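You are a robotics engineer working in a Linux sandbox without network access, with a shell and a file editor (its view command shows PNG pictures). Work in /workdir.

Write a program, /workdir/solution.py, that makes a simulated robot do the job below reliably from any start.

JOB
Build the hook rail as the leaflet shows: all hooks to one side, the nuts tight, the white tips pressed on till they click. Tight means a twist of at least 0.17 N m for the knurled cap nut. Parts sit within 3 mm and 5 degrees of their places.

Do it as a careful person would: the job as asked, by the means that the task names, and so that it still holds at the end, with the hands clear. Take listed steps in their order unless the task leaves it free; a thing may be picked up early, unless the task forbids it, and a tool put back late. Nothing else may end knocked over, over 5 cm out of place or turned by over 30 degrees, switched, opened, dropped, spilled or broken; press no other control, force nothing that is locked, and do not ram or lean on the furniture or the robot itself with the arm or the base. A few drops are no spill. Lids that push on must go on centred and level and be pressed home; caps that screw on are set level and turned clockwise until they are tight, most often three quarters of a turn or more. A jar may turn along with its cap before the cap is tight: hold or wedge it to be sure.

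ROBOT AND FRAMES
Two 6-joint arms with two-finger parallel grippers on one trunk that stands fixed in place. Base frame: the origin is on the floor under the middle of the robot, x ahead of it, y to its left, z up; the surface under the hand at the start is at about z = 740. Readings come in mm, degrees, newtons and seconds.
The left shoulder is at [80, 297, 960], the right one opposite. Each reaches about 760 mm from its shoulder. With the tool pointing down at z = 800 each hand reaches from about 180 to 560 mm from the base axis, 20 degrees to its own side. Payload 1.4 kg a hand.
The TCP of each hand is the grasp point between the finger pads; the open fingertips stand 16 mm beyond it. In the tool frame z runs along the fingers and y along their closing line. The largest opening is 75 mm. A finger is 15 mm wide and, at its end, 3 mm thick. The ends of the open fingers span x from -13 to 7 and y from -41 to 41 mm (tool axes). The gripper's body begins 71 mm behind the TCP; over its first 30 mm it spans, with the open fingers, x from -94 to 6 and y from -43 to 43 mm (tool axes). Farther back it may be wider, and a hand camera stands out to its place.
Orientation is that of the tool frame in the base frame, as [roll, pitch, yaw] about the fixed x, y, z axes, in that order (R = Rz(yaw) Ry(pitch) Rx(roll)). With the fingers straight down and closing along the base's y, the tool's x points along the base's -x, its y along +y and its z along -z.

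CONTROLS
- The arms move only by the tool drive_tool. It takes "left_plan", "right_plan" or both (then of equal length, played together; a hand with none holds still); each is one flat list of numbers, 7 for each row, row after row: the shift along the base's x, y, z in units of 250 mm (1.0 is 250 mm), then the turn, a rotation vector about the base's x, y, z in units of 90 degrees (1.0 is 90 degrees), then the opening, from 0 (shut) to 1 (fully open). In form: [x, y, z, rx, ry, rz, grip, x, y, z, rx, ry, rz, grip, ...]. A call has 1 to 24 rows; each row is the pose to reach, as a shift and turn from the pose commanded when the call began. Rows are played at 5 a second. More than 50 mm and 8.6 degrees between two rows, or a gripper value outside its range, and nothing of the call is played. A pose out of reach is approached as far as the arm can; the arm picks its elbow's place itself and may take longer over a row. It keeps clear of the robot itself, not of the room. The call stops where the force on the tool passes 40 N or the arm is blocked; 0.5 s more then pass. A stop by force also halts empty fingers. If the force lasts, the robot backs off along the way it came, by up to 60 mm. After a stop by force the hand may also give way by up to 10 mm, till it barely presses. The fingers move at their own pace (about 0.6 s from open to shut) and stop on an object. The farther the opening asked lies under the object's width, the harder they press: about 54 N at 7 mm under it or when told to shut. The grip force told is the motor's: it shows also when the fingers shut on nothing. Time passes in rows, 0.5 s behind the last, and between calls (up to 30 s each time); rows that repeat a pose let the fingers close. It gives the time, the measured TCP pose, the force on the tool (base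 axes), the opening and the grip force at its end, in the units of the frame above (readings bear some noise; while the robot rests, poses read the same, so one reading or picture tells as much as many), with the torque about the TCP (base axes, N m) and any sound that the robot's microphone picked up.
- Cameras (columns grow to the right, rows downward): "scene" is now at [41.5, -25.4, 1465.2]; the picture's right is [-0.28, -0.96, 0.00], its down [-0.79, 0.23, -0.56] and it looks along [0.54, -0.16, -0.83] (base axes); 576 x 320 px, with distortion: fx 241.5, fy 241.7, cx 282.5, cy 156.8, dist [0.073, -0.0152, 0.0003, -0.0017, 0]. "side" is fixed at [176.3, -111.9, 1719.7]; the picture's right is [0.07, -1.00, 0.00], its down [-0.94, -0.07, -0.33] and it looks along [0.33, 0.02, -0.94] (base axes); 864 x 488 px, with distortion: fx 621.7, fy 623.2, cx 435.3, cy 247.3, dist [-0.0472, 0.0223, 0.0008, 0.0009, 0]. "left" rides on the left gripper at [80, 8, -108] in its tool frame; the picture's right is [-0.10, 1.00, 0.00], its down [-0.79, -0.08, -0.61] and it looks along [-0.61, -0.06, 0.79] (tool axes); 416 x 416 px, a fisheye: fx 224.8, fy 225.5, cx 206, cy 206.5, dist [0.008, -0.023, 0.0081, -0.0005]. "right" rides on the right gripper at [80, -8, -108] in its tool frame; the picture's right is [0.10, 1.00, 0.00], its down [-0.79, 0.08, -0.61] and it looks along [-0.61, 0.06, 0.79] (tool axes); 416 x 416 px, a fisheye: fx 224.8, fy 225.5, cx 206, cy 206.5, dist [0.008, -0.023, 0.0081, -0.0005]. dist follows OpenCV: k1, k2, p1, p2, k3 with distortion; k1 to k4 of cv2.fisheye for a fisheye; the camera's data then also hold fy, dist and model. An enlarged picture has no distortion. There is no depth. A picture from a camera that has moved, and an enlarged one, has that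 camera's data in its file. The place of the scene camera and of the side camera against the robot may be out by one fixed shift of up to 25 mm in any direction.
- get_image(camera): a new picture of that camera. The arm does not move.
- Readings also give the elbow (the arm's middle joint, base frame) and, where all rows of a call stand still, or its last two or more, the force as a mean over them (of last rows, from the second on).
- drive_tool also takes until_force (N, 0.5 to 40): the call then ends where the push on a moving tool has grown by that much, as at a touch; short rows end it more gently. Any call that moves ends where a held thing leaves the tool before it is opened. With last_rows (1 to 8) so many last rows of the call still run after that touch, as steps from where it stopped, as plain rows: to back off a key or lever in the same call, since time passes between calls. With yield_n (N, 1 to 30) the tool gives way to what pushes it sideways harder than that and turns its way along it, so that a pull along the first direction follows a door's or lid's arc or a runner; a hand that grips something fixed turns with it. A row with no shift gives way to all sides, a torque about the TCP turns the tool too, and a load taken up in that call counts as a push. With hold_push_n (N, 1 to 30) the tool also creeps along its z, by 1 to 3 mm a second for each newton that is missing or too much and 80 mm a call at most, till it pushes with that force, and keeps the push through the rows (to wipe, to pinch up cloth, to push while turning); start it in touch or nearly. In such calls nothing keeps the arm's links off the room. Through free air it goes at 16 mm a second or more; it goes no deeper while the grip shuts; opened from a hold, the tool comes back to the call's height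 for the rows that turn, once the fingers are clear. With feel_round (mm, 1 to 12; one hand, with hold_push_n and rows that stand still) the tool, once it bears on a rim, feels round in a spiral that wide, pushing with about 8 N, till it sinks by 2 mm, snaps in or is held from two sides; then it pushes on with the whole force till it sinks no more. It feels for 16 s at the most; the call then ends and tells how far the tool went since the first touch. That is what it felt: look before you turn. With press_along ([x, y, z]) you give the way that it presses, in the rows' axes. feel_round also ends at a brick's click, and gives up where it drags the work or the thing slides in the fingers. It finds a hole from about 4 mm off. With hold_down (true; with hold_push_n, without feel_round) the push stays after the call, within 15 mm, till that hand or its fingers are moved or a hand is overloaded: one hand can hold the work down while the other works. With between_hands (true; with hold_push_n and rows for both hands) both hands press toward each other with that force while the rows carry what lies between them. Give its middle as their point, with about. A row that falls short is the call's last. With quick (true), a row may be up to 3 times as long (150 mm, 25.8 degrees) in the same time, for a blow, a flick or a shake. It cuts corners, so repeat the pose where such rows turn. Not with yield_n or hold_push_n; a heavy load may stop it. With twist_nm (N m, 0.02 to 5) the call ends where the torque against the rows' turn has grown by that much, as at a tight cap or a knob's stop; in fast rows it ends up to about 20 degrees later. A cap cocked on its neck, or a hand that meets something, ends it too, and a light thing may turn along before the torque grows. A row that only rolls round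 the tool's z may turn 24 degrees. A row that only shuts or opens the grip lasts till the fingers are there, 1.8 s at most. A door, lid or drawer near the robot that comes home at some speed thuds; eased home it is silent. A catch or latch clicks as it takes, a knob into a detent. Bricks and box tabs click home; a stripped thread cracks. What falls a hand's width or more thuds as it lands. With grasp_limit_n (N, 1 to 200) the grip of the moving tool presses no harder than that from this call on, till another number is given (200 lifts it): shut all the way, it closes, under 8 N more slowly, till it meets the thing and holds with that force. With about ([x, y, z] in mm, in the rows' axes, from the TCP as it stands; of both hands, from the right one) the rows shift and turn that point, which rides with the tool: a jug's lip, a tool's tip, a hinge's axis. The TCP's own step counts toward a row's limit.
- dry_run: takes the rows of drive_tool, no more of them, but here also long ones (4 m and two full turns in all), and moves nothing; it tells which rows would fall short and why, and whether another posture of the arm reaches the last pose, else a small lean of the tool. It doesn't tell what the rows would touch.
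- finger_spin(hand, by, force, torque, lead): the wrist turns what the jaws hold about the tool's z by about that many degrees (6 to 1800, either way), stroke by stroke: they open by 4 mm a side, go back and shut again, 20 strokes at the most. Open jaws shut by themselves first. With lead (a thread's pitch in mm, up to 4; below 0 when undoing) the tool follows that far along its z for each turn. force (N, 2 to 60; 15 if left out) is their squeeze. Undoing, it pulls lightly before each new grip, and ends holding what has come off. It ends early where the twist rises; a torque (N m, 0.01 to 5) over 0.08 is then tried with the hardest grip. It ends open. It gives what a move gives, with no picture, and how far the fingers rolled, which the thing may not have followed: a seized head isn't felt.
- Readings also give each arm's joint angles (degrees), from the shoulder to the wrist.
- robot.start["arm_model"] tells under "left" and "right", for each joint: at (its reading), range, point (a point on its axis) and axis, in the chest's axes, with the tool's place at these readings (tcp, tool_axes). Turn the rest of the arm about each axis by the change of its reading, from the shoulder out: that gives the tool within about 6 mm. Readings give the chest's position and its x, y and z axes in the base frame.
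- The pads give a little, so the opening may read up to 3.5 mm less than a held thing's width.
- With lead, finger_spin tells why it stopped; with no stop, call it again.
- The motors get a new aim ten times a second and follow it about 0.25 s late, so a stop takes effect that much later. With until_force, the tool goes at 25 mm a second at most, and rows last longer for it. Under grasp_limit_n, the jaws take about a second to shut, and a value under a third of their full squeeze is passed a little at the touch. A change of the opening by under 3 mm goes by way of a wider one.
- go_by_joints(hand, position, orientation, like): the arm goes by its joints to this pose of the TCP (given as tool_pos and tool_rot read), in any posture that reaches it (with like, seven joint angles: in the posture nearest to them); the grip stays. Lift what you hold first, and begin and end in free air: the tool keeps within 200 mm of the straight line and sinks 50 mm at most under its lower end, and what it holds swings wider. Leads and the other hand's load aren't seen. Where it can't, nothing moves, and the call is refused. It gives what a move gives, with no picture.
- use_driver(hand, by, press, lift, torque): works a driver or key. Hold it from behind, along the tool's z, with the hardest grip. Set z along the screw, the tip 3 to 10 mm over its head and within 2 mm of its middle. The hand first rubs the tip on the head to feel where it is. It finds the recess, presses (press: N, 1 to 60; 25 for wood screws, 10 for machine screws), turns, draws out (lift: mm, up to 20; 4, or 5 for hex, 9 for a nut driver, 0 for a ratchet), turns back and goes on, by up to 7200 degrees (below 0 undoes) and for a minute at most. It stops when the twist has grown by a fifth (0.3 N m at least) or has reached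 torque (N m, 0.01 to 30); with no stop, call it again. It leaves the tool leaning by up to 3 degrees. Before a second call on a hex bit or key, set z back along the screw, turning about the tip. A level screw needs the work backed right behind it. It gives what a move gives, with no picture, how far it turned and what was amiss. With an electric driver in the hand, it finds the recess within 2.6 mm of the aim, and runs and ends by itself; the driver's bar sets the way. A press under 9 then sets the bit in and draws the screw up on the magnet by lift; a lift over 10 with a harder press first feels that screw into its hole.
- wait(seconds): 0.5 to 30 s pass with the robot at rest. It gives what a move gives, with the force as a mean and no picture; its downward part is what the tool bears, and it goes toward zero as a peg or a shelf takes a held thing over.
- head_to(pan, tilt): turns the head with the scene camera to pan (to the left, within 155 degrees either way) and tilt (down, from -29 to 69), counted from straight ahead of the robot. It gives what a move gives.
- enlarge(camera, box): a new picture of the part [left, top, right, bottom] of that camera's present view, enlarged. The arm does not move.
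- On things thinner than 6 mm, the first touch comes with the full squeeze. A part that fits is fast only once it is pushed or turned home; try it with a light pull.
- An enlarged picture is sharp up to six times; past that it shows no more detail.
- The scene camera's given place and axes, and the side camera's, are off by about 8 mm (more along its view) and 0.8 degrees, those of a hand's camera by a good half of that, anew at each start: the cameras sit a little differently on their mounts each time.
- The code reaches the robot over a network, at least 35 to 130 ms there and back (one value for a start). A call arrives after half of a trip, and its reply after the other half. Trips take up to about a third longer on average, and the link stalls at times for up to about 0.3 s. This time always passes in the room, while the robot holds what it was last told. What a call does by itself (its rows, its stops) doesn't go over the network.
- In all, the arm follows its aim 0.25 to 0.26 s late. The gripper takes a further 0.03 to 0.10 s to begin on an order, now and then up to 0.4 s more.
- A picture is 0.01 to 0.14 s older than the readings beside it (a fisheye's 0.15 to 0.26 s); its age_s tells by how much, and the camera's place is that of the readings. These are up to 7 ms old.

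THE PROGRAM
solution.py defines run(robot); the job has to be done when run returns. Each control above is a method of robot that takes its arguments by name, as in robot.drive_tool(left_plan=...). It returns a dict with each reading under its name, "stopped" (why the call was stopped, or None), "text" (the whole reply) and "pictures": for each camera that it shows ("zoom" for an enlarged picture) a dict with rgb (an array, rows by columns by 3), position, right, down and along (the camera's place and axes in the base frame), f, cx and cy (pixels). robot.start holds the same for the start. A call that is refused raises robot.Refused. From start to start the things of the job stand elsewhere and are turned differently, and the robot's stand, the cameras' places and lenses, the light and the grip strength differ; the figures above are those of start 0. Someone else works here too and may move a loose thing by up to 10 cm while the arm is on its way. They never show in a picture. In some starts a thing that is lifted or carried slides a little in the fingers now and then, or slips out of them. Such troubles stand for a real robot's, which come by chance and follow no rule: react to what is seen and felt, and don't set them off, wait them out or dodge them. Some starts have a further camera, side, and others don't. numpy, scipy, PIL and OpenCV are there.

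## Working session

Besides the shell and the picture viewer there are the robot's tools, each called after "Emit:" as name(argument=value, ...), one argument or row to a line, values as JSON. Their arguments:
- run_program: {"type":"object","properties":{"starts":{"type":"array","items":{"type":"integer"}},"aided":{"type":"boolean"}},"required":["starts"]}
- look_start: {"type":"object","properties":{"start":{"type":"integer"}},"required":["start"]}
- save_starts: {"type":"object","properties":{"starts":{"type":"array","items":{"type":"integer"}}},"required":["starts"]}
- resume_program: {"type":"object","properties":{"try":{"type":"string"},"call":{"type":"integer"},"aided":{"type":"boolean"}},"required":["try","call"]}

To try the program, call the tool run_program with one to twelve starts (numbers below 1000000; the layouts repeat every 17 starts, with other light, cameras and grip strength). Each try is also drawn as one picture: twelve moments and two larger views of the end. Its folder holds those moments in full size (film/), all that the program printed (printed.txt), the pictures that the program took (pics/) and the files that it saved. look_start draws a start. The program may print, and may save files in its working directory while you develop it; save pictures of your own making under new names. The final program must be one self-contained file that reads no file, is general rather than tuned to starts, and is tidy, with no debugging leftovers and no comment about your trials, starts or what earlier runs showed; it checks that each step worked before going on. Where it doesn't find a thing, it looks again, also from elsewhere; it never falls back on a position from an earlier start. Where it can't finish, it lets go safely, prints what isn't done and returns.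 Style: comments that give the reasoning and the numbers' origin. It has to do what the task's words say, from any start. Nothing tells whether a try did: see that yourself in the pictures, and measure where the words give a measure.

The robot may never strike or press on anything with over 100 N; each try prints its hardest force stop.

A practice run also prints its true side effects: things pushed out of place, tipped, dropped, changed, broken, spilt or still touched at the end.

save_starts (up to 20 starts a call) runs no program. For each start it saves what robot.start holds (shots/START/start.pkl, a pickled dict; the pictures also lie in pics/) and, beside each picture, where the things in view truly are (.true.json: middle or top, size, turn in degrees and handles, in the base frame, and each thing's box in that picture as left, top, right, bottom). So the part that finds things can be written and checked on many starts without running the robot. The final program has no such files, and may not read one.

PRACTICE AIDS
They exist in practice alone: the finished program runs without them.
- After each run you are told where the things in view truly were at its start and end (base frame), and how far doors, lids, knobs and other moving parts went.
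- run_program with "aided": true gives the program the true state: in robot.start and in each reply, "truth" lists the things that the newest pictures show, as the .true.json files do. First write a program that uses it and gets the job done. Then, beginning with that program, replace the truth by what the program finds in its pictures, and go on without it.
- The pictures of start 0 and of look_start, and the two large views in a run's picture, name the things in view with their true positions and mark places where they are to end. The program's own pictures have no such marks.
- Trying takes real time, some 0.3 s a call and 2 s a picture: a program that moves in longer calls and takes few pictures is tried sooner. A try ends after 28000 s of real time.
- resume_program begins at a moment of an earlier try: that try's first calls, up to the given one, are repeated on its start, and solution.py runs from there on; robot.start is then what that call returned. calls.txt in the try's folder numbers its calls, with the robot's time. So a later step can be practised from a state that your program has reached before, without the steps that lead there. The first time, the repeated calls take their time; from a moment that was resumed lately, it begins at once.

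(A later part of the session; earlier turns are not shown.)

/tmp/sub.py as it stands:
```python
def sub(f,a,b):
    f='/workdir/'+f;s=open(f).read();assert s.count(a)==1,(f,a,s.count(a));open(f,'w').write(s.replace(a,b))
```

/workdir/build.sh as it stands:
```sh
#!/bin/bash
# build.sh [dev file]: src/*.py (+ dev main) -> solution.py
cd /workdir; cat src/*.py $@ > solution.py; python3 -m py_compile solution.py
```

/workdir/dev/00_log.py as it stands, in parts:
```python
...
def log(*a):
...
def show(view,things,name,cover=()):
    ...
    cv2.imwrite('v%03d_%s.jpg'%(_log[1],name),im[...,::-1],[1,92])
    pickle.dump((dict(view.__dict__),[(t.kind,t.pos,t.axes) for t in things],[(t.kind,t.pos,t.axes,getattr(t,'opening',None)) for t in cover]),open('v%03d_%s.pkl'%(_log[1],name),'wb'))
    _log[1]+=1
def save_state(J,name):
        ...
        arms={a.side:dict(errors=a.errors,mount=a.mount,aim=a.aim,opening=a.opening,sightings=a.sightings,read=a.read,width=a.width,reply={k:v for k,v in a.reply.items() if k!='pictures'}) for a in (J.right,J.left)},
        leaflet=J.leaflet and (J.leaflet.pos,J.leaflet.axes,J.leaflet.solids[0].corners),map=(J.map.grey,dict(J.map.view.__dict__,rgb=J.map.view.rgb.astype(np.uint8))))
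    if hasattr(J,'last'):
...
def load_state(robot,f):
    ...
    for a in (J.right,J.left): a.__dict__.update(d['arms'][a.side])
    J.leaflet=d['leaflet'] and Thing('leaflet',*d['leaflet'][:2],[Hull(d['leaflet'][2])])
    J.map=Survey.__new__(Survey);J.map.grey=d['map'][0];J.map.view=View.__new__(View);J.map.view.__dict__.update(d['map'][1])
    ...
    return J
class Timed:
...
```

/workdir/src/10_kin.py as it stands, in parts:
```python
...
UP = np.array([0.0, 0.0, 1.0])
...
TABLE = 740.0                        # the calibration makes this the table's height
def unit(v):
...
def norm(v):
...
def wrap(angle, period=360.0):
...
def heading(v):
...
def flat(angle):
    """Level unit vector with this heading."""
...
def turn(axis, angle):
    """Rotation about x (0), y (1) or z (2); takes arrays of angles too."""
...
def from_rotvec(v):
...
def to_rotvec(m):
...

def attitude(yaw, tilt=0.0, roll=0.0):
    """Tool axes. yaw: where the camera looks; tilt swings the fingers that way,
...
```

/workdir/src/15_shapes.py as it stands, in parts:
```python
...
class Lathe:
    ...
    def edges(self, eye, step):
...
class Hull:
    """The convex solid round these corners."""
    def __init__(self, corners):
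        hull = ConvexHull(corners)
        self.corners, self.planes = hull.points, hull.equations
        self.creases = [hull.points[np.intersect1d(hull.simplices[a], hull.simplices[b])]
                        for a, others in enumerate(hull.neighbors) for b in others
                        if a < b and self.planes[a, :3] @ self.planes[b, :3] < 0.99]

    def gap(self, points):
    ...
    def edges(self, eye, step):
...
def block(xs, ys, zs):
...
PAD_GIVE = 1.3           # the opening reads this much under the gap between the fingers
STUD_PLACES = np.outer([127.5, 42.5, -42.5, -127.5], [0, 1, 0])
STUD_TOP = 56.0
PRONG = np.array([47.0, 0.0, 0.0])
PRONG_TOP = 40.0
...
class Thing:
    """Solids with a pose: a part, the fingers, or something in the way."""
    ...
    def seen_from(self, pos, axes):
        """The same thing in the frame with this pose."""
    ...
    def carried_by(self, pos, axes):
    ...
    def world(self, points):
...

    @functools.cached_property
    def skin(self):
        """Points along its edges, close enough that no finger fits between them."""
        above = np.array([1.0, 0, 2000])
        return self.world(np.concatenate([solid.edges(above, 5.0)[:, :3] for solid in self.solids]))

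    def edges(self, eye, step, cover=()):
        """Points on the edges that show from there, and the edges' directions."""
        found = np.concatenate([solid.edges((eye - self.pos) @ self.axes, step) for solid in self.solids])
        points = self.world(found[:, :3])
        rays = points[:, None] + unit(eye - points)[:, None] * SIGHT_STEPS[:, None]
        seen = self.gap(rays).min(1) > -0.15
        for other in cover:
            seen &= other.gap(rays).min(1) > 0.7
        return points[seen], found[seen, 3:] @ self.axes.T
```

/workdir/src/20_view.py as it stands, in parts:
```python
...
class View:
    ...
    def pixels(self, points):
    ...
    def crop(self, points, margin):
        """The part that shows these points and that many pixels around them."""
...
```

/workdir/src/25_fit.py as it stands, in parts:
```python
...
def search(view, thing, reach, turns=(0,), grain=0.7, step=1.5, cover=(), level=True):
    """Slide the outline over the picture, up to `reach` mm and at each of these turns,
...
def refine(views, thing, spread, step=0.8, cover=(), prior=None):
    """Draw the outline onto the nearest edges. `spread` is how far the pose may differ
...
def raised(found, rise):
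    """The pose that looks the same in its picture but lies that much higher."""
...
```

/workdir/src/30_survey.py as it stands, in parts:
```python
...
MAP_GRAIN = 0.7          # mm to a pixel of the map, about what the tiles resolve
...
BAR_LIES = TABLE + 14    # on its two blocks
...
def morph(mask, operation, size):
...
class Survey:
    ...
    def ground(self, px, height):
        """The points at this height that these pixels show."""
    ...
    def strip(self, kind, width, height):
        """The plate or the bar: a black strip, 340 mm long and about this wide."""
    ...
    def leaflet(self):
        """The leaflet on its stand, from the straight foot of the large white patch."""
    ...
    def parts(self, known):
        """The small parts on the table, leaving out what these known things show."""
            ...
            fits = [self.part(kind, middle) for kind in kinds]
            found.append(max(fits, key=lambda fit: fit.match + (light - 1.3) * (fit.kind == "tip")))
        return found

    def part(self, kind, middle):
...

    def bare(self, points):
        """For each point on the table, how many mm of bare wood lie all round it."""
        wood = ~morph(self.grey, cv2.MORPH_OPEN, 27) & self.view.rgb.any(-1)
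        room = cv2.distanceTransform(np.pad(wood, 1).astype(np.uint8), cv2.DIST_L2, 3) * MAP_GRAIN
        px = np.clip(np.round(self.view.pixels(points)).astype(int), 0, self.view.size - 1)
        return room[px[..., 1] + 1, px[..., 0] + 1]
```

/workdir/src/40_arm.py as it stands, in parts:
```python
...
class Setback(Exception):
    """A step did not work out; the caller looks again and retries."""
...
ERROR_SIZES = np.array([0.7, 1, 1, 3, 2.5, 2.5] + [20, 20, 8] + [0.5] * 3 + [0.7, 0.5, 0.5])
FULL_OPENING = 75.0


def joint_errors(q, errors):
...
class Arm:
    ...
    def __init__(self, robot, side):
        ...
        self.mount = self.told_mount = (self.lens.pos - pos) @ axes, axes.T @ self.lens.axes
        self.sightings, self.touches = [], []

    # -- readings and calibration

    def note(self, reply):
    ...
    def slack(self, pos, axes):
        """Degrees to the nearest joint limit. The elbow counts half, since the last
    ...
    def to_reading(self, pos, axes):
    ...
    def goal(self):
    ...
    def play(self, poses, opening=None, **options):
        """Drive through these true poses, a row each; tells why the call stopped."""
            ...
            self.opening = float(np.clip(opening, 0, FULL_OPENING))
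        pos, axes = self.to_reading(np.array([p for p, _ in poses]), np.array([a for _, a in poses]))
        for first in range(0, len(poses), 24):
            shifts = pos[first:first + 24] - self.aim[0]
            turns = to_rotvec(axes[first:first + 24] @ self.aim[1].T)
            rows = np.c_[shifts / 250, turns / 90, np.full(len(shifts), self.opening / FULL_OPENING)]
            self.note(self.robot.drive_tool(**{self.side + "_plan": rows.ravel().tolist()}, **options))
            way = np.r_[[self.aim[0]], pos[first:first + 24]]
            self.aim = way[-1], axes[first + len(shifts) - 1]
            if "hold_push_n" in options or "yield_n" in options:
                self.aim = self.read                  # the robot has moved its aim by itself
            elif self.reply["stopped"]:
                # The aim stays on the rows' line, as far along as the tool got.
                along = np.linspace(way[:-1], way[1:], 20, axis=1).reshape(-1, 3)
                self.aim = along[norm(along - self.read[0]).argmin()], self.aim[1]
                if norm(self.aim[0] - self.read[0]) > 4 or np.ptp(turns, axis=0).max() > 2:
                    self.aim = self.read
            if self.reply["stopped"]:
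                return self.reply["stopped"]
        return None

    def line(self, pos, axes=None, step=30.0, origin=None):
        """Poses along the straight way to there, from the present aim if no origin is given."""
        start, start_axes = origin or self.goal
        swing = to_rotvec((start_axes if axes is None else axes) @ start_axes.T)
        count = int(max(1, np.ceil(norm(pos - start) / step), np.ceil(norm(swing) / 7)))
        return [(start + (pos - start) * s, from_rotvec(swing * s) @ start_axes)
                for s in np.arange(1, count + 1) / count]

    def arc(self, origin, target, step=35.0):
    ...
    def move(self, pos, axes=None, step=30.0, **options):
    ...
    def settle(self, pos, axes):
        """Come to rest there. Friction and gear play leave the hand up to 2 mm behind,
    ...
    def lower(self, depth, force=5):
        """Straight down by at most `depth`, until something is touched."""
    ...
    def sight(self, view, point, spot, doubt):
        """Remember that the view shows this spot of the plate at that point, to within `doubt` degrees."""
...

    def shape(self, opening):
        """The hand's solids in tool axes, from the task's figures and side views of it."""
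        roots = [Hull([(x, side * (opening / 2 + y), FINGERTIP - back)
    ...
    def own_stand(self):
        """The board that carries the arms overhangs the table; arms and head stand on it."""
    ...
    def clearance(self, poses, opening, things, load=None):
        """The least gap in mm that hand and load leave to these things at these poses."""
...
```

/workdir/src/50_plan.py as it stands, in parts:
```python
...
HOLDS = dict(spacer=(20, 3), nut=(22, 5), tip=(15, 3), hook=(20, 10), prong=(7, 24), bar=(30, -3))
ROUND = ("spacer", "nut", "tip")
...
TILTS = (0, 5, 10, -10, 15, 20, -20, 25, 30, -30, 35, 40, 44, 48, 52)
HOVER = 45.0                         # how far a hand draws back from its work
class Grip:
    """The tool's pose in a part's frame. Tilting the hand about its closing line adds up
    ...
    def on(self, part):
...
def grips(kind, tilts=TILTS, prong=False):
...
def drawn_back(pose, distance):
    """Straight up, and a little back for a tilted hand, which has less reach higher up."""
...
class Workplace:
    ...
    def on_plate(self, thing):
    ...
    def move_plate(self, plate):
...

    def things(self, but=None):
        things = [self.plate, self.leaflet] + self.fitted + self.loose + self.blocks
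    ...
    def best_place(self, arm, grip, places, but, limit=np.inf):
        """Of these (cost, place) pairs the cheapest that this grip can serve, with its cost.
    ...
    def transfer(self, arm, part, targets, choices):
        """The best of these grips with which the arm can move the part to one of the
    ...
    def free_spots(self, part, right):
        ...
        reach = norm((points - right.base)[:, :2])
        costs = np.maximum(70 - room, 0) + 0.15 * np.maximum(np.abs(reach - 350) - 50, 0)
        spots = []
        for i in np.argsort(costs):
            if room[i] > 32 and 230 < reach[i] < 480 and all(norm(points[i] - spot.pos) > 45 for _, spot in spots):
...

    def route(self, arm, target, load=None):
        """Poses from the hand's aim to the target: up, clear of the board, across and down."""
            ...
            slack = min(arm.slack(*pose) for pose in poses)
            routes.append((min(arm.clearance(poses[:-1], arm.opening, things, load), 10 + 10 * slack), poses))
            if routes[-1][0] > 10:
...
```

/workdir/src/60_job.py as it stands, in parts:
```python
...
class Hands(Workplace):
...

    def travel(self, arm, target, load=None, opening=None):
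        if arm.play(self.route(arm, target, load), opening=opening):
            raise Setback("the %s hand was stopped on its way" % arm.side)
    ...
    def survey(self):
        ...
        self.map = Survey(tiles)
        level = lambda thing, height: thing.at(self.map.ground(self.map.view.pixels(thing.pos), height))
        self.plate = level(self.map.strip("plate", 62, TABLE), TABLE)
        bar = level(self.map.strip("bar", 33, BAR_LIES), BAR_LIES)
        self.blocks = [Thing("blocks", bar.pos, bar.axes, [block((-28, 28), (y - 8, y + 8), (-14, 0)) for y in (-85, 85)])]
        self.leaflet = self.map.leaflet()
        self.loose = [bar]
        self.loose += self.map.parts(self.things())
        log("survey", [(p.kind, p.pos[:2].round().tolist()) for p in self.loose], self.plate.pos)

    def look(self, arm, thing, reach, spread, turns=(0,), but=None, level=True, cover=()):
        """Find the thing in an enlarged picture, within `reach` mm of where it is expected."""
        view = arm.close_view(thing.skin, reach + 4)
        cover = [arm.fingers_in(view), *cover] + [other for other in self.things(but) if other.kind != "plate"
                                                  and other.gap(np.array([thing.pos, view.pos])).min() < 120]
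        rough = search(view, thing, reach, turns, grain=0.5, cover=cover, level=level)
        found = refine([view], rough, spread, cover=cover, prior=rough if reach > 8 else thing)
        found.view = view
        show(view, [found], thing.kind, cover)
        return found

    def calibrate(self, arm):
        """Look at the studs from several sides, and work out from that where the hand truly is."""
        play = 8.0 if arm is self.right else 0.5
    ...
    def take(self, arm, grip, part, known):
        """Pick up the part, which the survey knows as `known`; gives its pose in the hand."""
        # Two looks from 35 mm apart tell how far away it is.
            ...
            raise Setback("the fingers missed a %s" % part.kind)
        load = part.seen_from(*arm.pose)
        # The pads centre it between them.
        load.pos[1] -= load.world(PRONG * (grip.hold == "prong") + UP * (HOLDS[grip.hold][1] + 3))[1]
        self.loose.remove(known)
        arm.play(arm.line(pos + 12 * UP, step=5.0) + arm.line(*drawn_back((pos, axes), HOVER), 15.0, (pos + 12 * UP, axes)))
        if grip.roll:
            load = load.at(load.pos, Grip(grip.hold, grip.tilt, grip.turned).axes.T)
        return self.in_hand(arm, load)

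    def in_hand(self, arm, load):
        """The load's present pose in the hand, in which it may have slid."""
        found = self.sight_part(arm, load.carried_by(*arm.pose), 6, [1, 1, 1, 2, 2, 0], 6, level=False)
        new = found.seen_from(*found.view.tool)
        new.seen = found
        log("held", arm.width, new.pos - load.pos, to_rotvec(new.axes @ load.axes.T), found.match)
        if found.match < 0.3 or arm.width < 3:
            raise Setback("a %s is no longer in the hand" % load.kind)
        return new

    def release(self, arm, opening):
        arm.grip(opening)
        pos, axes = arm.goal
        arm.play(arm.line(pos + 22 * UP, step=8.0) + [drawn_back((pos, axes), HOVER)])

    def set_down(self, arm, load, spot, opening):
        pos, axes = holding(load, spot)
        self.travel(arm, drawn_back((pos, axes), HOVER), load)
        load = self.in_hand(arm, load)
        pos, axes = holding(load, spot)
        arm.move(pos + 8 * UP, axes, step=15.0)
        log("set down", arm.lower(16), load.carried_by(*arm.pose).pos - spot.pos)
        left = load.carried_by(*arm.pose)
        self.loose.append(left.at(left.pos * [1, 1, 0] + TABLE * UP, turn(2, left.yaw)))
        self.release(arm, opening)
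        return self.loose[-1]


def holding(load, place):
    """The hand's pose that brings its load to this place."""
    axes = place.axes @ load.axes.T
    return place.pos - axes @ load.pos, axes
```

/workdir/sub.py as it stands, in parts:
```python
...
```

```bash
cd /workdir && python3 - <<'E'
from sub import sub
sub('src/15_shapes.py','''        hull = ConvexHull(corners)
        self.corners, self.planes = hull.points, hull.equations
        self.creases = [hull.points[np.intersect1d(hull.simplices[a], hull.simplices[b])]
                        for a, others in enumerate(hull.neighbors) for b in others
                        if a < b and self.planes[a, :3] @ self.planes[b, :3] < 0.99]
''','''        self.hull = ConvexHull(corners)
        self.corners, self.planes = self.hull.points, self.hull.equations

    @functools.cached_property
    def creases(self):
        faces = self.hull.simplices
        return [self.corners[np.intersect1d(faces[a], faces[b])] for a, others in enumerate(self.hull.neighbors)
                for b in others if a < b and self.planes[a, :3] @ self.planes[b, :3] < 0.99]
''')
sub('src/30_survey.py','''    def bare(self, points):
        """For each point on the table, how many mm of bare wood lie all round it."""
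        wood = ~morph(self.grey, cv2.MORPH_OPEN, 27) & self.view.rgb.any(-1)
        room = cv2.distanceTransform(np.pad(wood, 1).astype(np.uint8), cv2.DIST_L2, 3) * MAP_GRAIN
        px = np.clip(np.round(self.view.pixels(points)).astype(int), 0, self.view.size - 1)
        return room[px[..., 1] + 1, px[..., 0] + 1]
''','''    @functools.cached_property
    def room(self):
        wood = ~morph(self.grey, cv2.MORPH_OPEN, 27) & self.view.rgb.any(-1)
        return cv2.distanceTransform(np.pad(wood, 1).astype(np.uint8), cv2.DIST_L2, 3)[1:-1, 1:-1] * MAP_GRAIN

    def bare(self, points):
        """For each point on the table, how many mm of bare wood lie all round it."""
        px = np.clip(np.round(self.view.pixels(points)).astype(int), 0, self.view.size - 1)
        return self.room[px[..., 1], px[..., 0]]

    def follow(self, plate, cover):
        """The plate, with these parts on it, near where it was."""
        view = self.view.crop(plate.skin, 220)
        rough = search(view, plate.at(plate.pos * [1, 1, 0] + TABLE * UP), 110, range(-12, 13, 2), 2.0, 4.0, cover)
        return refine([view], rough, [3, 3, 0, 0, 0, 1], step=2)
''')
sub('src/40_arm.py','''    def shape(self, opening):
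''','''    @functools.cache
    def shape(self, opening):
''')
sub('src/40_arm.py','''        pos, axes = self.to_reading(np.array([p for p, _ in poses]), np.array([a for _, a in poses]))
        for first in range(0, len(poses), 24):
            shifts = pos[first:first + 24] - self.aim[0]
            turns = to_rotvec(axes[first:first + 24] @ self.aim[1].T)
            rows = np.c_[shifts / 250, turns / 90, np.full(len(shifts), self.opening / FULL_OPENING)]
            self.note(self.robot.drive_tool(**{self.side + "_plan": rows.ravel().tolist()}, **options))
            way = np.r_[[self.aim[0]], pos[first:first + 24]]
            self.aim = way[-1], axes[first + len(shifts) - 1]
            if "hold_push_n" in options or "yield_n" in options:
                self.aim = self.read                  # the robot has moved its aim by itself
            elif self.reply["stopped"]:
                # The aim stays on the rows' line, as far along as the tool got.
                along = np.linspace(way[:-1], way[1:], 20, axis=1).reshape(-1, 3)
                self.aim = along[norm(along - self.read[0]).argmin()], self.aim[1]
                if norm(self.aim[0] - self.read[0]) > 4 or np.ptp(turns, axis=0).max() > 2:
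                    self.aim = self.read
            if self.reply["stopped"]:
                return self.reply["stopped"]
        return None
''','''        way, longer = [self.aim], 3 if options.get("quick") else 1
        for end in zip(*self.to_reading(np.array([p for p, _ in poses]), np.array([a for _, a in poses]))):
            way += between(way[-1], end, ROW_SHIFT * longer, ROW_TURN * longer)
        for first in range(0, len(way) - 1, ROWS):
            pos, axes = (np.array(column) for column in zip(*way[first:first + ROWS + 1]))
            rows = np.c_[(pos[1:] - pos[0]) / 250, to_rotvec(axes[1:] @ axes[0].T) / 90,
                         np.full(len(pos) - 1, self.opening / FULL_OPENING)]
            self.note(self.robot.drive_tool(**{self.side + "_plan": rows.ravel().tolist()}, **options))
            self.aim, stopped = (pos[-1], axes[-1]), self.reply["stopped"]
            if stopped:
                # After a touch the aim stays on the rows' line; after other stops it is the reading.
                along = np.linspace(pos[:-1], pos[1:], 20, axis=1).reshape(-1, 3)
                nearest = norm(along - self.read[0]).argmin()
                self.aim = (along[nearest], axes[nearest // 20 + 1]) if "row's line" in stopped else self.read
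                if "asked" not in stopped: log("STOP", self.side, stopped, self.pose[0], self.force)
                return stopped
        return None
''')
sub('src/40_arm.py','''        start, start_axes = origin or self.goal
        swing = to_rotvec((start_axes if axes is None else axes) @ start_axes.T)
        count = int(max(1, np.ceil(norm(pos - start) / step), np.ceil(norm(swing) / 7)))
        return [(start + (pos - start) * s, from_rotvec(swing * s) @ start_axes)
                for s in np.arange(1, count + 1) / count]
''','''        origin = origin or self.goal
        return between(origin, (pos, origin[1] if axes is None else axes), step, 7.0)
''')
sub('src/40_arm.py','''FULL_OPENING = 75.0
''','''FULL_OPENING = 75.0
ROWS, ROW_SHIFT, ROW_TURN = 24, 49.0, 8.5       # what drive_tool takes, with a little to spare
''')
sub('src/10_kin.py','''def attitude(''','''def between(origin, end, step, angle):
    """Poses from the origin straight to the end, at most `step` and `angle` apart."""
    shift, swing = end[0] - origin[0], to_rotvec(end[1] @ origin[1].T)
    count = int(max(1, np.ceil(norm(shift) / step), np.ceil(norm(swing) / angle)))
    return [(origin[0] + shift * s, from_rotvec(swing * s) @ origin[1]) for s in np.arange(1, count + 1) / count]


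def attitude(''')
sub('src/40_arm.py','''        self.sightings, self.touches = [], []

''','''        self.sightings, self.touches = [], []
        self.load = self.hold = None              # the part in the hand, in tool axes, and its Grip

''')
sub('src/50_plan.py','''        costs = np.maximum(70 - room, 0) + 0.15 * np.maximum(np.abs(reach - 350) - 50, 0)
''','''        costs = np.maximum(70 - room, 0) + 0.15 * np.maximum(np.abs(reach - 350) - 50, 0)
        costs += 0.03 * (norm(points - part.pos) + norm(points - self.plate.pos))
''')

# ---- 60_job
sub('src/60_job.py','''        level = lambda thing, height: thing.at(self.map.ground(self.map.view.pixels(thing.pos), height))
        self.plate = level(self.map.strip("plate", 62, TABLE), TABLE)
        bar = level(self.map.strip("bar", 33, BAR_LIES), BAR_LIES)
        self.blocks = [Thing("blocks", bar.pos, bar.axes, [block((-28, 28), (y - 8, y + 8), (-14, 0)) for y in (-85, 85)])]
        self.leaflet = self.map.leaflet()
        self.loose = [bar]
        self.loose += self.map.parts(self.things())
        log("survey", [(p.kind, p.pos[:2].round().tolist()) for p in self.loose], self.plate.pos)
''','''        level = lambda thing, height: thing.at(self.map.ground(self.map.view.pixels(thing.pos), height))
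        if self.plate:
            found = self.map.follow(self.plate, self.fitted)
            log("follow", found.pos - self.plate.pos, found.yaw - self.plate.yaw, found.match)
            self.move_plate(found.at(np.r_[found.pos[:2], self.plate.pos[2]]))
        else:
            self.plate = level(self.map.strip("plate", 62, TABLE), TABLE)
        self.leaflet = self.map.leaflet() or self.leaflet
        bar = self.wanted("bar") and self.map.strip("bar", 33, BAR_LIES)
        self.loose = [level(bar, BAR_LIES)] if bar else []
        if bar and not self.blocks:
            rest = [block((-26, 26), (y - 8, y + 8), (-14, 0)) for y in (-85, 85)] + [block((-26, 26), (-85, 85), (-14, -9))]
            self.blocks = [Thing("rest", self.loose[0].pos, bar.axes, rest)]
        self.loose += self.map.parts(self.things())
        # A nut that mirrors a lamp can pass for a tip; the numbers tell.
        tips = sorted((part for part in self.loose if part.kind == "tip"), key=lambda part: part.light)
        for part in tips[:max(len(tips) - self.wanted("tip"), 0)]:
            if sum(other.kind == "nut" for other in self.loose) < self.wanted("nut"):
                self.loose[self.loose.index(part)] = Thing("nut", part.pos)
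        log("survey", self.right.reply["time_s"], " ".join("%s %.0f %.0f," % (p.kind, *p.pos[:2]) for p in sorted(self.loose, key=lambda p: p.kind)), self.plate.pos)
        show(self.map.view, self.things(), "map")
''')
sub('src/30_survey.py','''(fit.kind == "tip")))
''','''(fit.kind == "tip")))
            found[-1].light = light
''')
sub('src/50_plan.py','''    def things(self, but=None):''','''    def wanted(self, kind):
        """How many parts of this kind the rail still lacks."""
        return (1 if kind == "bar" else len(STUD_PLACES)) - sum(part.kind == kind for part in self.fitted)

    def things(self, but=None):''')
sub('src/60_job.py','''    def travel(self, arm, target, load=None, opening=None):
        if arm.play(self.route(arm, target, load), opening=opening):''','''    def travel(self, arm, target, opening=None):
        if arm.play(self.route(arm, target), opening=opening):''')
sub('src/50_plan.py','def route(self, arm, target, load=None):','def route(self, arm, target):')
sub('src/50_plan.py','arm.opening, things, load), 10','arm.opening, things, arm.load), 10')
s=open('/workdir/src/60_job.py').read()
i=s.index('''        load = part.seen_from(*arm.pose)''');j=s.index('def holding(')
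s=s[:i]+'''        load = part.seen_from(*arm.pose)
        # The pads centre it between them, and bring one that they met askew straight.
        load.pos[1] -= load.world(PRONG * (grip.hold == "prong") + UP * (HOLDS[grip.hold][1] + 3))[1]
        arm.load, arm.hold = load.at(load.pos, Grip(grip.hold, grip.tilt, grip.turned).axes.T), grip
        self.loose.remove(known)
        arm.play(arm.line(pos + 12 * UP, step=5.0) + arm.line(*drawn_back((pos, axes), HOVER), 15.0, (pos + 12 * UP, axes)))
        self.check_load(arm)

    def check_load(self, arm):
        """Look how the load lies in the hand now; it may have slid."""
        load = arm.load
        if arm.width < 3:
            raise Setback("a %s has slipped out of the hand" % load.kind)
        found = self.sight_part(arm, load.carried_by(*arm.pose), 6, [1, 1, 1, 2, 2, 0], 6, level=False)
        new = found.seen_from(*found.view.tool)
        log("held", arm.width, new.pos - load.pos, to_rotvec(new.axes @ load.axes.T), found.match)
        if found.match < 0.3:
            raise Setback("a %s does not lie in the hand as it should" % load.kind)
        arm.load = new
        return found

    def release(self, arm, opening):
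        arm.grip(opening)
        arm.load = None
        pos, axes = arm.goal
        arm.play(arm.line(pos + 22 * UP, step=8.0) + [drawn_back((pos, axes), HOVER)])

    def set_down(self, arm, spot, look=True):
        self.travel(arm, drawn_back(holding(arm.load, spot), HOVER))
        if look:
            self.check_load(arm)
        pos, axes = holding(arm.load, spot)
        arm.move(pos + 8 * UP, axes, step=15.0)
        log("set down", bool(arm.lower(16)), arm.load.carried_by(*arm.pose).pos - spot.pos)
        left = arm.load.carried_by(*arm.pose)
        self.loose.append(left.at(np.r_[left.pos[:2], spot.pos[2]], turn(2, left.yaw)))
        self.release(arm, arm.hold.opening)
        return self.loose[-1]


'''+s[j:]
s=s.replace('''which the survey knows as `known`; gives its pose in the hand."""''','''which the survey knows as `known`."""''')
open('/workdir/src/60_job.py','w').write(s)
E
cat > src/70_build.py <<'E'


# ---------------------------------------------------------------- building the rail

# The leaflet's steps after the plate, and how high over the table each part's foot ends up.
SEAT_HEIGHTS = dict(spacer=8.0, bar=24.0, hook=26.0, nut=42.0, tip=54.0)
# How far each slides down its stud or prong before it has to be turned or pressed, if at all.
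SLIDES = dict(spacer=48.0, bar=32.0, hook=26.0, nut=6.5, tip=5.5)
# Where to try next if it doesn't slip on, along and across the line of sight. The chamfers
# catch from about 1.2 mm, and along that line the camera errs most.
PECKS = [(0, 0), (1.5, 0), (-1.5, 0), (0, 1.5), (0, -1.5), (3, 0), (-3, 0), (1.7, 1.7), (-1.7, -1.7), (1.7, -1.7), (-1.7, 1.7)]
FITTING_TILTS = [tilt for tilt in TILTS if tilt <= 30]
PITCH = 1.25             # of the M8 studs; from the thread's start a nut has 7.5 mm to go
NUT_TURN = 7.5 / PITCH * 360
SNUG, TIGHT = 0.20, 0.24     # N m; the job asks for 0.17, and the pads slip at about 0.3
TURNING_OPENING = 38.0
ATTEMPTS = 6


def seats(kind):
    """Where the parts of a kind belong, in the plate's frame. The prongs point to the robot."""
    lift = UP * SEAT_HEIGHTS[kind]
    if kind == "bar":
        return [Thing(kind, lift)]
    return [Thing(kind, place + lift - PRONG * (kind == "tip"), turn(2, 180)) for place in STUD_PLACES]


class Job(Hands):

    # -- getting a part into the right hand

    def fetch(self, seat):
        """Take a part for this seat; one out of reach is brought nearer first. Gives the
        pose that it is to have on the rail."""
        target, kind, arm = [(0, self.on_plate(seat))], seat.kind, self.right
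        for part in sorted((p for p in self.loose if p.kind == kind), key=lambda p: norm(p.pos - arm.base)):
            for _ in range(3):
                plan = self.transfer(arm, part, target, grips(kind, FITTING_TILTS))
                if plan:
                    grip, start, end = plan
                    log("== fetch", kind, grip.tilt, grip.turned, grip.roll, part.pos, end.yaw, arm.reply["time_s"])
                    self.park(self.left)
                    self.take(arm, grip, start, part)
                    return end
                plan = kind != "bar" and self.relay(part)
                if not plan:
                    break
                helper, grip, start, end = plan
                log("== relay", helper.side, kind, grip.hold, grip.tilt, grip.turned, part.pos, end.pos, arm.reply["time_s"])
                self.park(self.left if helper is arm else arm)
                if not helper.sightings:
                    self.calibrate(helper)
                self.take(helper, grip, start, part)
                part = self.set_down(helper, end)
        raise Setback("no %s is in sight and in reach" % kind)

    def relay(self, part):
        """An arm, a grip and the part's poses before and after, to move it within the right hand's reach."""
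        spots = self.free_spots(part, self.right)
        gentle = [tilt for tilt in TILTS if tilt <= 40]
        for arm, tilts in ((self.right, gentle), (self.left, TILTS), (self.right, TILTS[len(gentle):])):
            plan = self.transfer(arm, part, spots, grips(part.kind, tilts, prong=True))
            if plan:
                return arm, *plan
        return None

    # -- onto its stud or prong

    def find_pin(self, kind, top):
        """Where the right hand's camera sees the top of the stud or prong that is expected
        at `top`; for the bar, the middle between the studs' tops. Gives the rail's yaw too."""
        arm, spot, spread = self.right, UP * STUD_TOP, [2, 2, 1.5, 0.1, 0.1]
        cover = [arm.load.carried_by(*arm.pose)]
        if kind == "bar":
            found = self.look_along(arm, self.plate.at(top - spot), 10, spread + [0.5], cover=cover + self.fitted)
        elif kind == "tip":
            spot = PRONG + UP * PRONG_TOP
            hook = min((part for part in self.fitted if part.kind == "hook"), key=lambda part: norm(part.pos - top))
            found = self.look(arm, hook.at(top - hook.axes @ spot), 13, spread + [2], range(-4, 5, 2), but=hook, cover=cover)
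        else:
            found = self.look(arm, Thing("stud", top - spot, self.plate.axes), 13, spread + [0], cover=cover)
        log("pin", found.world(spot) - top, found.match)
        if found.match < 0.3:
            raise Setback("the place for a %s is not in sight" % kind)
        self.track_plate(top, found.world(spot))
        return found.world(spot), found.yaw

    def track_plate(self, expected, seen):
        """The plate slides easily. Share a miss at one point out between a shift (3 mm are
        likely) and a turn (1.5 degrees), allowing 1.5 mm for the sighting itself."""
        rates = np.c_[np.eye(2), np.radians(np.cross(UP, expected - self.plate.pos))[:2]]
        likely = np.diag([3.0, 3.0, 1.5]) ** 2
        change = likely @ rates.T @ np.linalg.solve(rates @ likely @ rates.T + 1.5 ** 2 * np.eye(2), (seen - expected)[:2])
        self.move_plate(self.plate.at(self.plate.pos + change * [1, 1, 0], turn(2, change[2]) @ self.plate.axes))

    def line_up(self, seat, place):
        """Find out how the load lies to its stud or prong. Gives the hand's pose at which
        the load's hole is right on the top of it."""
        arm, kind = self.right, seat.kind
        mouth = UP * 4 * (kind == "hook")          # a hook's lips hang 4 mm under its saddle
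        top = self.plate.world(seat.pos * [1, 1, 0] + UP * (SEAT_HEIGHTS["hook"] + PRONG_TOP if kind == "tip" else STUD_TOP))
        meeting = lambda: holding(arm.load, place.at(top - mouth))
        pos, axes = meeting()
        across = unit(axes[:, 1] * [1, 1, 0])
        across *= np.sign(across @ (arm.base - pos))
        if kind in ROUND:
            # The pin has to show under the near side of the load.
            to_camera = pos + 18 * UP + axes @ arm.mount[0] - top
            hidden = HOLDS[kind][0] / 2 + 7 - 18 * norm(to_camera[:2]) / to_camera[2]
            hover = pos + 18 * UP - max(hidden, 0) * unit(to_camera * [1, 1, 0]), axes
        else:
            # Bar and hook hide the stud, so they look from beside it.
            hover = pos + 18 * UP + across * (40 if kind == "bar" else 34), axes
        self.travel(arm, hover)
        arm.settle(*hover)
        seen = self.check_load(arm)
        top, yaw = self.find_pin(kind, top)
        if kind == "bar":
            place = place.at(place.pos, turn(2, yaw))
        else:
            if kind == "hook":
                place = self.on_plate(seat)
            # One picture leaves open how far away the load is. Resting its rim on the
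            # top tells its height, and with that its place along the line of sight.
            pos, axes = meeting()
            arm.move(pos + across * (5.5 if kind == "tip" else 7) + 8 * UP, axes, step=15.0)
            if not arm.lower(16):
                raise Setback("a %s met nothing where its place was seen" % kind)
            rise = top[2] - arm.load.carried_by(*arm.pose).world(mouth)[2]
            log("touch", rise, arm.force)
            arm.load = raised(seen, rise).seen_from(*seen.view.tool)
            arm.move(arm.goal[0] + 6 * UP)
        return meeting()

    def slip_on(self, kind, meeting):
        """Lower the load as far as it slides. Rubbing about for the hole would only drag
        the plate along, so after a miss the hand lifts and tries beside."""
        arm, (pos, axes) = self.right, meeting
        along, across = flat(heading(axes[:, 0]) + 180), unit(axes[:, 1] * [1, 1, 0])
        depth = lambda: pos[2] - arm.pose[0][2]
        for ahead, aside in PECKS:
            over = pos + ahead * along + aside * across + 5 * UP
            arm.settle(over, axes)
            arm.lower(5 + SLIDES[kind] + 6, 6)
            log("peck", ahead, aside, "depth", depth(), (arm.pose[0] - pos)[:2], arm.force)
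            if arm.width < 3:
                raise Setback("a %s has slipped out of the hand" % kind)
            if depth() > min(5, SLIDES[kind] - 2.5):
                break
            arm.move(arm.goal[0] * [1, 1, 0] + UP * over[2])
        else:
            raise Setback("a %s would not go on" % kind)
        # A hole that leans on its stud catches at the ledge under the thread, and a hook's
        # lips on the bar's edges. A shake frees it.
        rock = 4.0 * (kind == "hook")
        for attempt in range(6):
            if depth() > SLIDES[kind] - 2.5:
                return
            here = arm.goal[0] + 2 * UP
            arm.play([(here + flat(120.0 * k + 90 * attempt) * 2.5 * 0.8 ** k, axes) for k in range(6)]
                     + [(here + flat(120.0 * attempt) * 0.8 * (attempt > 0), turn(2, rock * (0, 1, -1)[attempt % 3] * 0.7) @ axes)])
            arm.lower(SLIDES[kind] - depth() + 4, 9)
            log("shake", depth(), (arm.pose[0] - pos)[:2], arm.force)
        if depth() < SLIDES[kind] - 2.5:
            raise Setback("a %s sticks on its way down" % kind)

    # -- nuts and tips

    def spanner(self, nut):
        """The grip, and the first and last yaw, for long clockwise strokes round this nut.
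        A far one needs a tilted hand; the roll joint allows 102 degrees to either side."""
        arm, best = self.right, (None, 0, 0)
        yaws = heading(nut.pos - arm.base) + np.linspace(102, -102, 25)
        things = self.things() + [arm.own_stand()]
        for grip in grips("nut", range(0, 45, 5)):
            poses = [grip.on(nut.at(nut.pos - 7.5 * UP, turn(2, yaw))) for yaw in yaws]
            first = None
            for yaw, pose in zip(yaws, poses):
                if arm.slack(pose[0] + 10 * UP, pose[1]) > 4 and arm.clearance([pose], TURNING_OPENING, things) > 2:
                    first = yaw if first is None else first
                    if first - yaw > best[1] - best[2] + 10 * (grip is not best[0]):
                        best = grip, first, yaw
                else:
                    first = None
            if best[1] - best[2] > 190:
                break
        return best

    def screw(self):
        """Turn the nut that the right hand has set on its stud until it is tight."""
        arm = self.right
        nut = arm.load.carried_by(*arm.goal)
        grip, first, last = self.spanner(nut)
        if first - last < 30:
            raise Setback("there is no room to turn a nut")
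        log("spanner", grip.tilt, first - last)
        arm.load, tilt, turned, stops = None, arm.hold.tilt, 0.0, 0
        yaw = lambda: (first + last) / 2 + wrap(heading(arm.pose[1][:, 1]) - 90 - (first + last) / 2)
        at = lambda yaw, sunk, tilt=grip.tilt: Grip("nut", tilt).on(nut.at(nut.pos - sunk * UP, turn(2, yaw)))
        sunk = lambda turned: min(turned, NUT_TURN) / 360 * PITCH
        while turned < NUT_TURN + 500:
            start = (first + last) / 2 + 10 if stops % 2 else first
            arm.grip(TURNING_OPENING)
            count = int(max(abs(start - yaw()) / 22, abs(grip.tilt - tilt) / 8)) + 2
            back = [at(y, sunk(turned), t) for y, t in np.linspace((yaw(), tilt), (start, grip.tilt), count)[1:]]
            if arm.play(back + back[-1:], quick=True):
                raise Setback("the hand was stopped beside a nut")
            arm.grip(0)
            tilt, start = grip.tilt, yaw()
            if abs(arm.width + PAD_GIVE - grip.width) > 3.2:
                raise Setback("the fingers missed a nut")
            if stops % 2:
                # A slow pull with a fresh grip proves it. Leaning on it keeps the plate from turning too.
                why = arm.play([at(start - a, sunk(turned) + 2.5) for a in np.arange(0, 23, 2.0)], twist_nm=TIGHT)
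            else:
                quick = turned + start - last < NUT_TURN - 250
                angles = np.linspace(0, start - last, int((start - last) / (17 if quick else 8.4)) + 2)[1:][-ROWS:]
                why = arm.play([at(start - a, sunk(turned + a)) for a in angles], twist_nm=SNUG, quick=bool(quick))
            turned += start - yaw()
            log("stroke", round(turned), arm.width, arm.force, arm.moment[2], arm.pose[0][2] - at(0, sunk(turned))[0][2], why and why[14:60])
            if why and "torque" in why:
                stops += 1
                if stops >= 2 and turned > NUT_TURN - 400:
                    return
            elif stops % 2:
                stops += 1
            if stops > 6:
                break
        raise Setback("a nut does not get tight as it should")

    def press(self, meeting):
        """Push the tip home. It snaps at about 9 N, 12 mm down, and at 14 N the rail would
        begin to tip over its front edge; hence the small steps."""
        arm, snapped = self.right, False
        depth = lambda: meeting[0][2] - arm.pose[0][2]
        for _ in range(12):
            arm.move(arm.goal[0] - 1.5 * UP)
            snapped = snapped or "snap" in arm.reply["text"] or "click" in arm.reply["text"]
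            log("press", depth(), arm.pose[0][2] - arm.goal[0][2], arm.force, snapped)
            if arm.force[2] > (8 if snapped else 15) or snapped and depth() > 12:
                break
        if not snapped:
            raise Setback("a tip does not click")

    # -- the whole job

    def fit(self, seat):
        arm, kind = self.right, seat.kind
        place = self.fetch(seat)
        meeting = self.line_up(seat, place)
        self.slip_on(kind, meeting)
        opening = arm.hold.opening
        if kind == "nut":
            self.screw()
        elif kind == "tip":
            self.press(meeting)
            arm.move(arm.pose[0])
        self.release(arm, opening)
        self.fitted.append(self.on_plate(seat))

    def recover(self):
        """Get the hands free and clear, and look at the table anew."""
        for arm in (self.right, self.left):
            if arm.load and arm.width > 3:
                arm.move(arm.goal[0] * [1, 1, 0] + UP * max(arm.goal[0][2], TABLE + 100), step=6.0)
                part = arm.load.carried_by(*arm.pose)
                if part.kind == "bar":
                    spots = [(0, part.at(self.blocks[0].pos, self.blocks[0].axes))]
                else:
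                    spots = self.free_spots(part, self.right)
                spot = self.best_place(arm, Grip(arm.hold.hold, arm.hold.tilt, arm.hold.turned), spots, None)[1]
                self.set_down(arm, spot, look=False)
            elif arm.goal[0][2] < TABLE + 100:
                self.release(arm, max(arm.width + 14, arm.opening))
            arm.load = None
        self.survey()

    def build(self):
        self.survey()
        self.calibrate(self.right)
        for kind in SEAT_HEIGHTS:
            for seat in seats(kind):
                for attempt in range(ATTEMPTS):
                    try:
                        self.fit(seat)
                        break
                    except Setback as setback:
                        log("SETBACK", setback, self.right.reply["time_s"])
                        if attempt == ATTEMPTS - 1:
                            raise
                        self.recover()
            save_state(self, kind)
        self.park(self.right)
E
cat > dev/main.py <<'E'

def run(robot):
    try:
        Job(Timed(robot)).build();log('DONE')
    except Exception:
        import traceback;log('FAILED',traceback.format_exc())
E
python3 - <<'E'
from sub import sub
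sub('dev/00_log.py',"""    pickle.dump((dict(view.__dict__),""","""    if name=='map': view=copy.copy(view);view.rgb=np.clip(view.rgb,0,255).astype(np.uint8)
    pickle.dump((dict(view.__dict__),""")
sub('dev/00_log.py',"""        leaflet=J.leaflet and""","""        blocks=[(b.pos,b.axes,[s.corners for s in b.solids]) for b in J.blocks],leaflet=J.leaflet and""")
sub('dev/00_log.py',"""    J.leaflet=d['leaflet']""","""    J.blocks=[Thing('rest',p,a,[Hull(c) for c in cs]) for p,a,cs in d.get('blocks',[])]
    J.leaflet=d['leaflet']""")
E
./build.sh dev/00_log.py dev/main.py; time python3 tplan.py 0 1 2 4 5 6 7 10 11 13 14 16
```

```text
start 0 | spacer r35>F0 l0>F0 l0>F0 l25>F0 | bar F0(-90,12) | hook F0 F5 r0>F0 F20 | nut F15[15:170] F30[5:204] r40>F0[0:204] l48>F0[0:204] | tip F0 F0 F0 F0 4
start 1 | spacer F0 F0 F-10 F20 | bar F0(90,0) | hook F0 r-20>F0 F0 F10 | nut F0[0:204] F0[0:204] F30[0:204] l30>F0[0:204] | tip F0 F0 F0 F-20 3
start 2 | spacer F20 r35>F0 l0>F0 l25>F0 | bar F0(-90,8) | hook r0>F15 F5 F0 F25 | nut F0[10:204] F0[5:204] F0[0:204] l44>F0[0:204] | tip F0 F0 F0 F5 3
start 4 | spacer F0 F0 F0 F0 | bar F0(-90,0) | hook r0>F0 F0 F0 F25 | nut F0[0:204] F0[0:204] F25[0:204] r40>F0[0:204] | tip F0 F0 F0 F30 3
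start 5 | spacer F0 F0 F0 F20 | bar F-5(-90,0) | hook F0 r0>F0 r0>F0 r44>F0 | nut F0[5:204] F0[0:204] F0[0:204] F30[0:204] | tip F0 F0 r35>F0 l30>F0 6
start 6 | spacer F0 F0 F25 F30 | bar F0(90,0) | hook F0 F-10 F0 F0 | nut F0[0:204] F0[0:204] | tip F0 F0 F0 F0 1
start 7 | spacer F0 F0 F0 F30 | bar F0(-90,0) | hook F0 F0 F0 F25 | nut F0[0:204] F0[0:204] F30[0:204] r35>F0[0:204] | tip F0 F0 F0 F30 1
start 10 | spacer F0 F0 F0 F20 | bar F0(90,0) | hook F0 F0 F0 F0 | nut F0[0:204] F0[0:204] l0>F0[0:204] | tip F0 F0 F0 r35>F0 1
start 11 | spacer F0 F20 F25 F30 | bar F0(90,-4) | hook F0 r0>F0 F0 rp48>F0 | nut F0[0:204] F0[0:204] F0[0:204] r35>F0[0:204] | tip F0 F0 F0 F30 4
start 13 | spacer F0 F0 F30 l0>F0 | bar F20(90,0) | hook F0 r0>F0 r0>F0 r20>F0 | nut F0[0:204] F30[0:204] r35>F0[0:204] l0>F0[0:204] | tip F20 F20 F25 F30 7
start 14 | spacer F25 F30 r35>F0 l0>F0 | bar F10(90,-8) | hook F25 F10 F0 rp40>F0 | nut F25[35:119] F20[10:204] l0>F0[0:204] l20>F0[0:204] | tip F-10 F0 F0 F0 4
start 16 | spacer F20 r35>F0 l0>F0 l44>F0 | bar F0(-90,12) | hook r0>F20 F10 F5 r52>F5 | nut F20[30:153] F0[10:204] l48>F0[5:204] l0>F0[0:204] | tip F0 F0 F30 l0>F0 6
real	1m1.397s
user	0m59.351s
sys	0m2.207s
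```

```bash
cd /workdir && python3 - <<'E'
from sub import sub
sub('src/70_build.py','tilt, start = grip.tilt, yaw()','tilt = grip.tilt')
sub('src/70_build.py','angles = np.linspace(0, start - last, int((start - last) / (17 if quick else 8.4)) + 2)[1:][-ROWS:]','angles = np.linspace(0, start - last, int((start - last - 1) / (17 if quick else 8.5)) + 2)[1:]')
sub('src/40_arm.py','24, 49.0, 8.5 ','24, 49.0, 8.55')
E
cat > dev/e5.py <<'E'

def run(robot):
    J=load_state(robot,'/workdir/runs/015_start1/hook.pkl');a=J.right
    J.fitted=[t.at(t.pos+2*UP) for t in J.fitted]
    try:
        J.survey()
        for kind in ('nut','tip'):
            for seat in seats(kind): J.fit(seat)
            save_state(J,kind)
        J.survey()
    except Exception:
        import traceback;log(traceback.format_exc())
E
./build.sh dev/00_log.py dev/e5.py
```

```text
(no output)
```

Emit:
resume_program(
  try="015_start1",
  call=282,
)

```text
start 1: the program ran to its end; ended at 1046 s after 290 calls; force stops 0; side effects: hr nut1 is still touched; picture: runs/019_start1/film.png
truly, at the start (base frame, mm): wall plate middle [407.0, -201.0, 768.0], turned -89.0 degrees; face bar middle [483.0, -127.0, 757.0], turned -89.0 degrees; rail spacer middle [433.0, 20.0, 748.0], turned -17.0 degrees; rail hook middle [242.0, -442.0, 760.0], turned 63.0 degrees; rail spacer middle [548.0, -53.0, 748.0], turned -172.0 degrees; rail hook middle [492.0, -555.0, 760.0], turned -179.0 degrees; rail spacer middle [303.0, 52.0, 748.0], turned -90.0 degrees; rail hook middle [408.0, -443.0, 760.0], turned 168.0 degrees; rail spacer middle [470.0, 80.0, 748.0], turned 111.0 degrees; rail hook middle [239.0, -350.0, 760.0], turned -34.0 degrees; knurled cap nut middle [241.0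, -71.0, 751.0], turned 38.0 degrees; hook tip middle [295.0, -113.0, 748.0], turned -74.0 degrees; knurled cap nut middle [600.0, 71.0, 751.0], turned -148.0 degrees; hook tip middle [190.0, -32.0, 748.0], turned -166.0 degrees; knurled cap nut middle [380.0, 220.0, 751.0], turned 11.0 degrees; hook tip middle [221.0, -525.0, 748.0], turned -110.0 degrees
truly, at the end (base frame, mm): wall plate middle [412.0, -199.0, 768.0], turned -89.0 degrees; face bar middle [412.0, -199.0, 767.0], turned -89.0 degrees; rail hook middle [395.0, -157.0, 786.0], turned -89.0 degrees; rail hook middle [397.0, -327.0, 786.0], turned -88.0 degrees; rail hook middle [396.0, -242.0, 786.0], turned -89.0 degrees; rail hook middle [394.0, -72.0, 786.0], turned -89.0 degrees; knurled cap nut middle [411.0, -156.0, 793.0], turned -136.0 degrees; hook tip middle [295.0, -113.0, 748.0], turned -74.0 degrees; knurled cap nut middle [409.0, -332.0, 808.0], turned -118.0 degrees; hook tip middle [190.0, -32.0, 748.0], turned -166.0 degrees; knurled cap nut middle [412.0, -241.0, 793.0], turned -53.0 degrees; hook tip middle [221.0, -525.0, 748.0], turned -110.0 degrees; knurled cap nut middle [409.0, -71.0, 793.0], turned -79.0 degrees; hook tip middle [328.0, -259.0, 748.0], turned 96.0 degrees; bar rest middle [483.0, -127.0, 747.0], turned -89.0 degrees; hook rail leaflet middle [715.0, -255.0, 873.0], turned -92.0 degrees
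```

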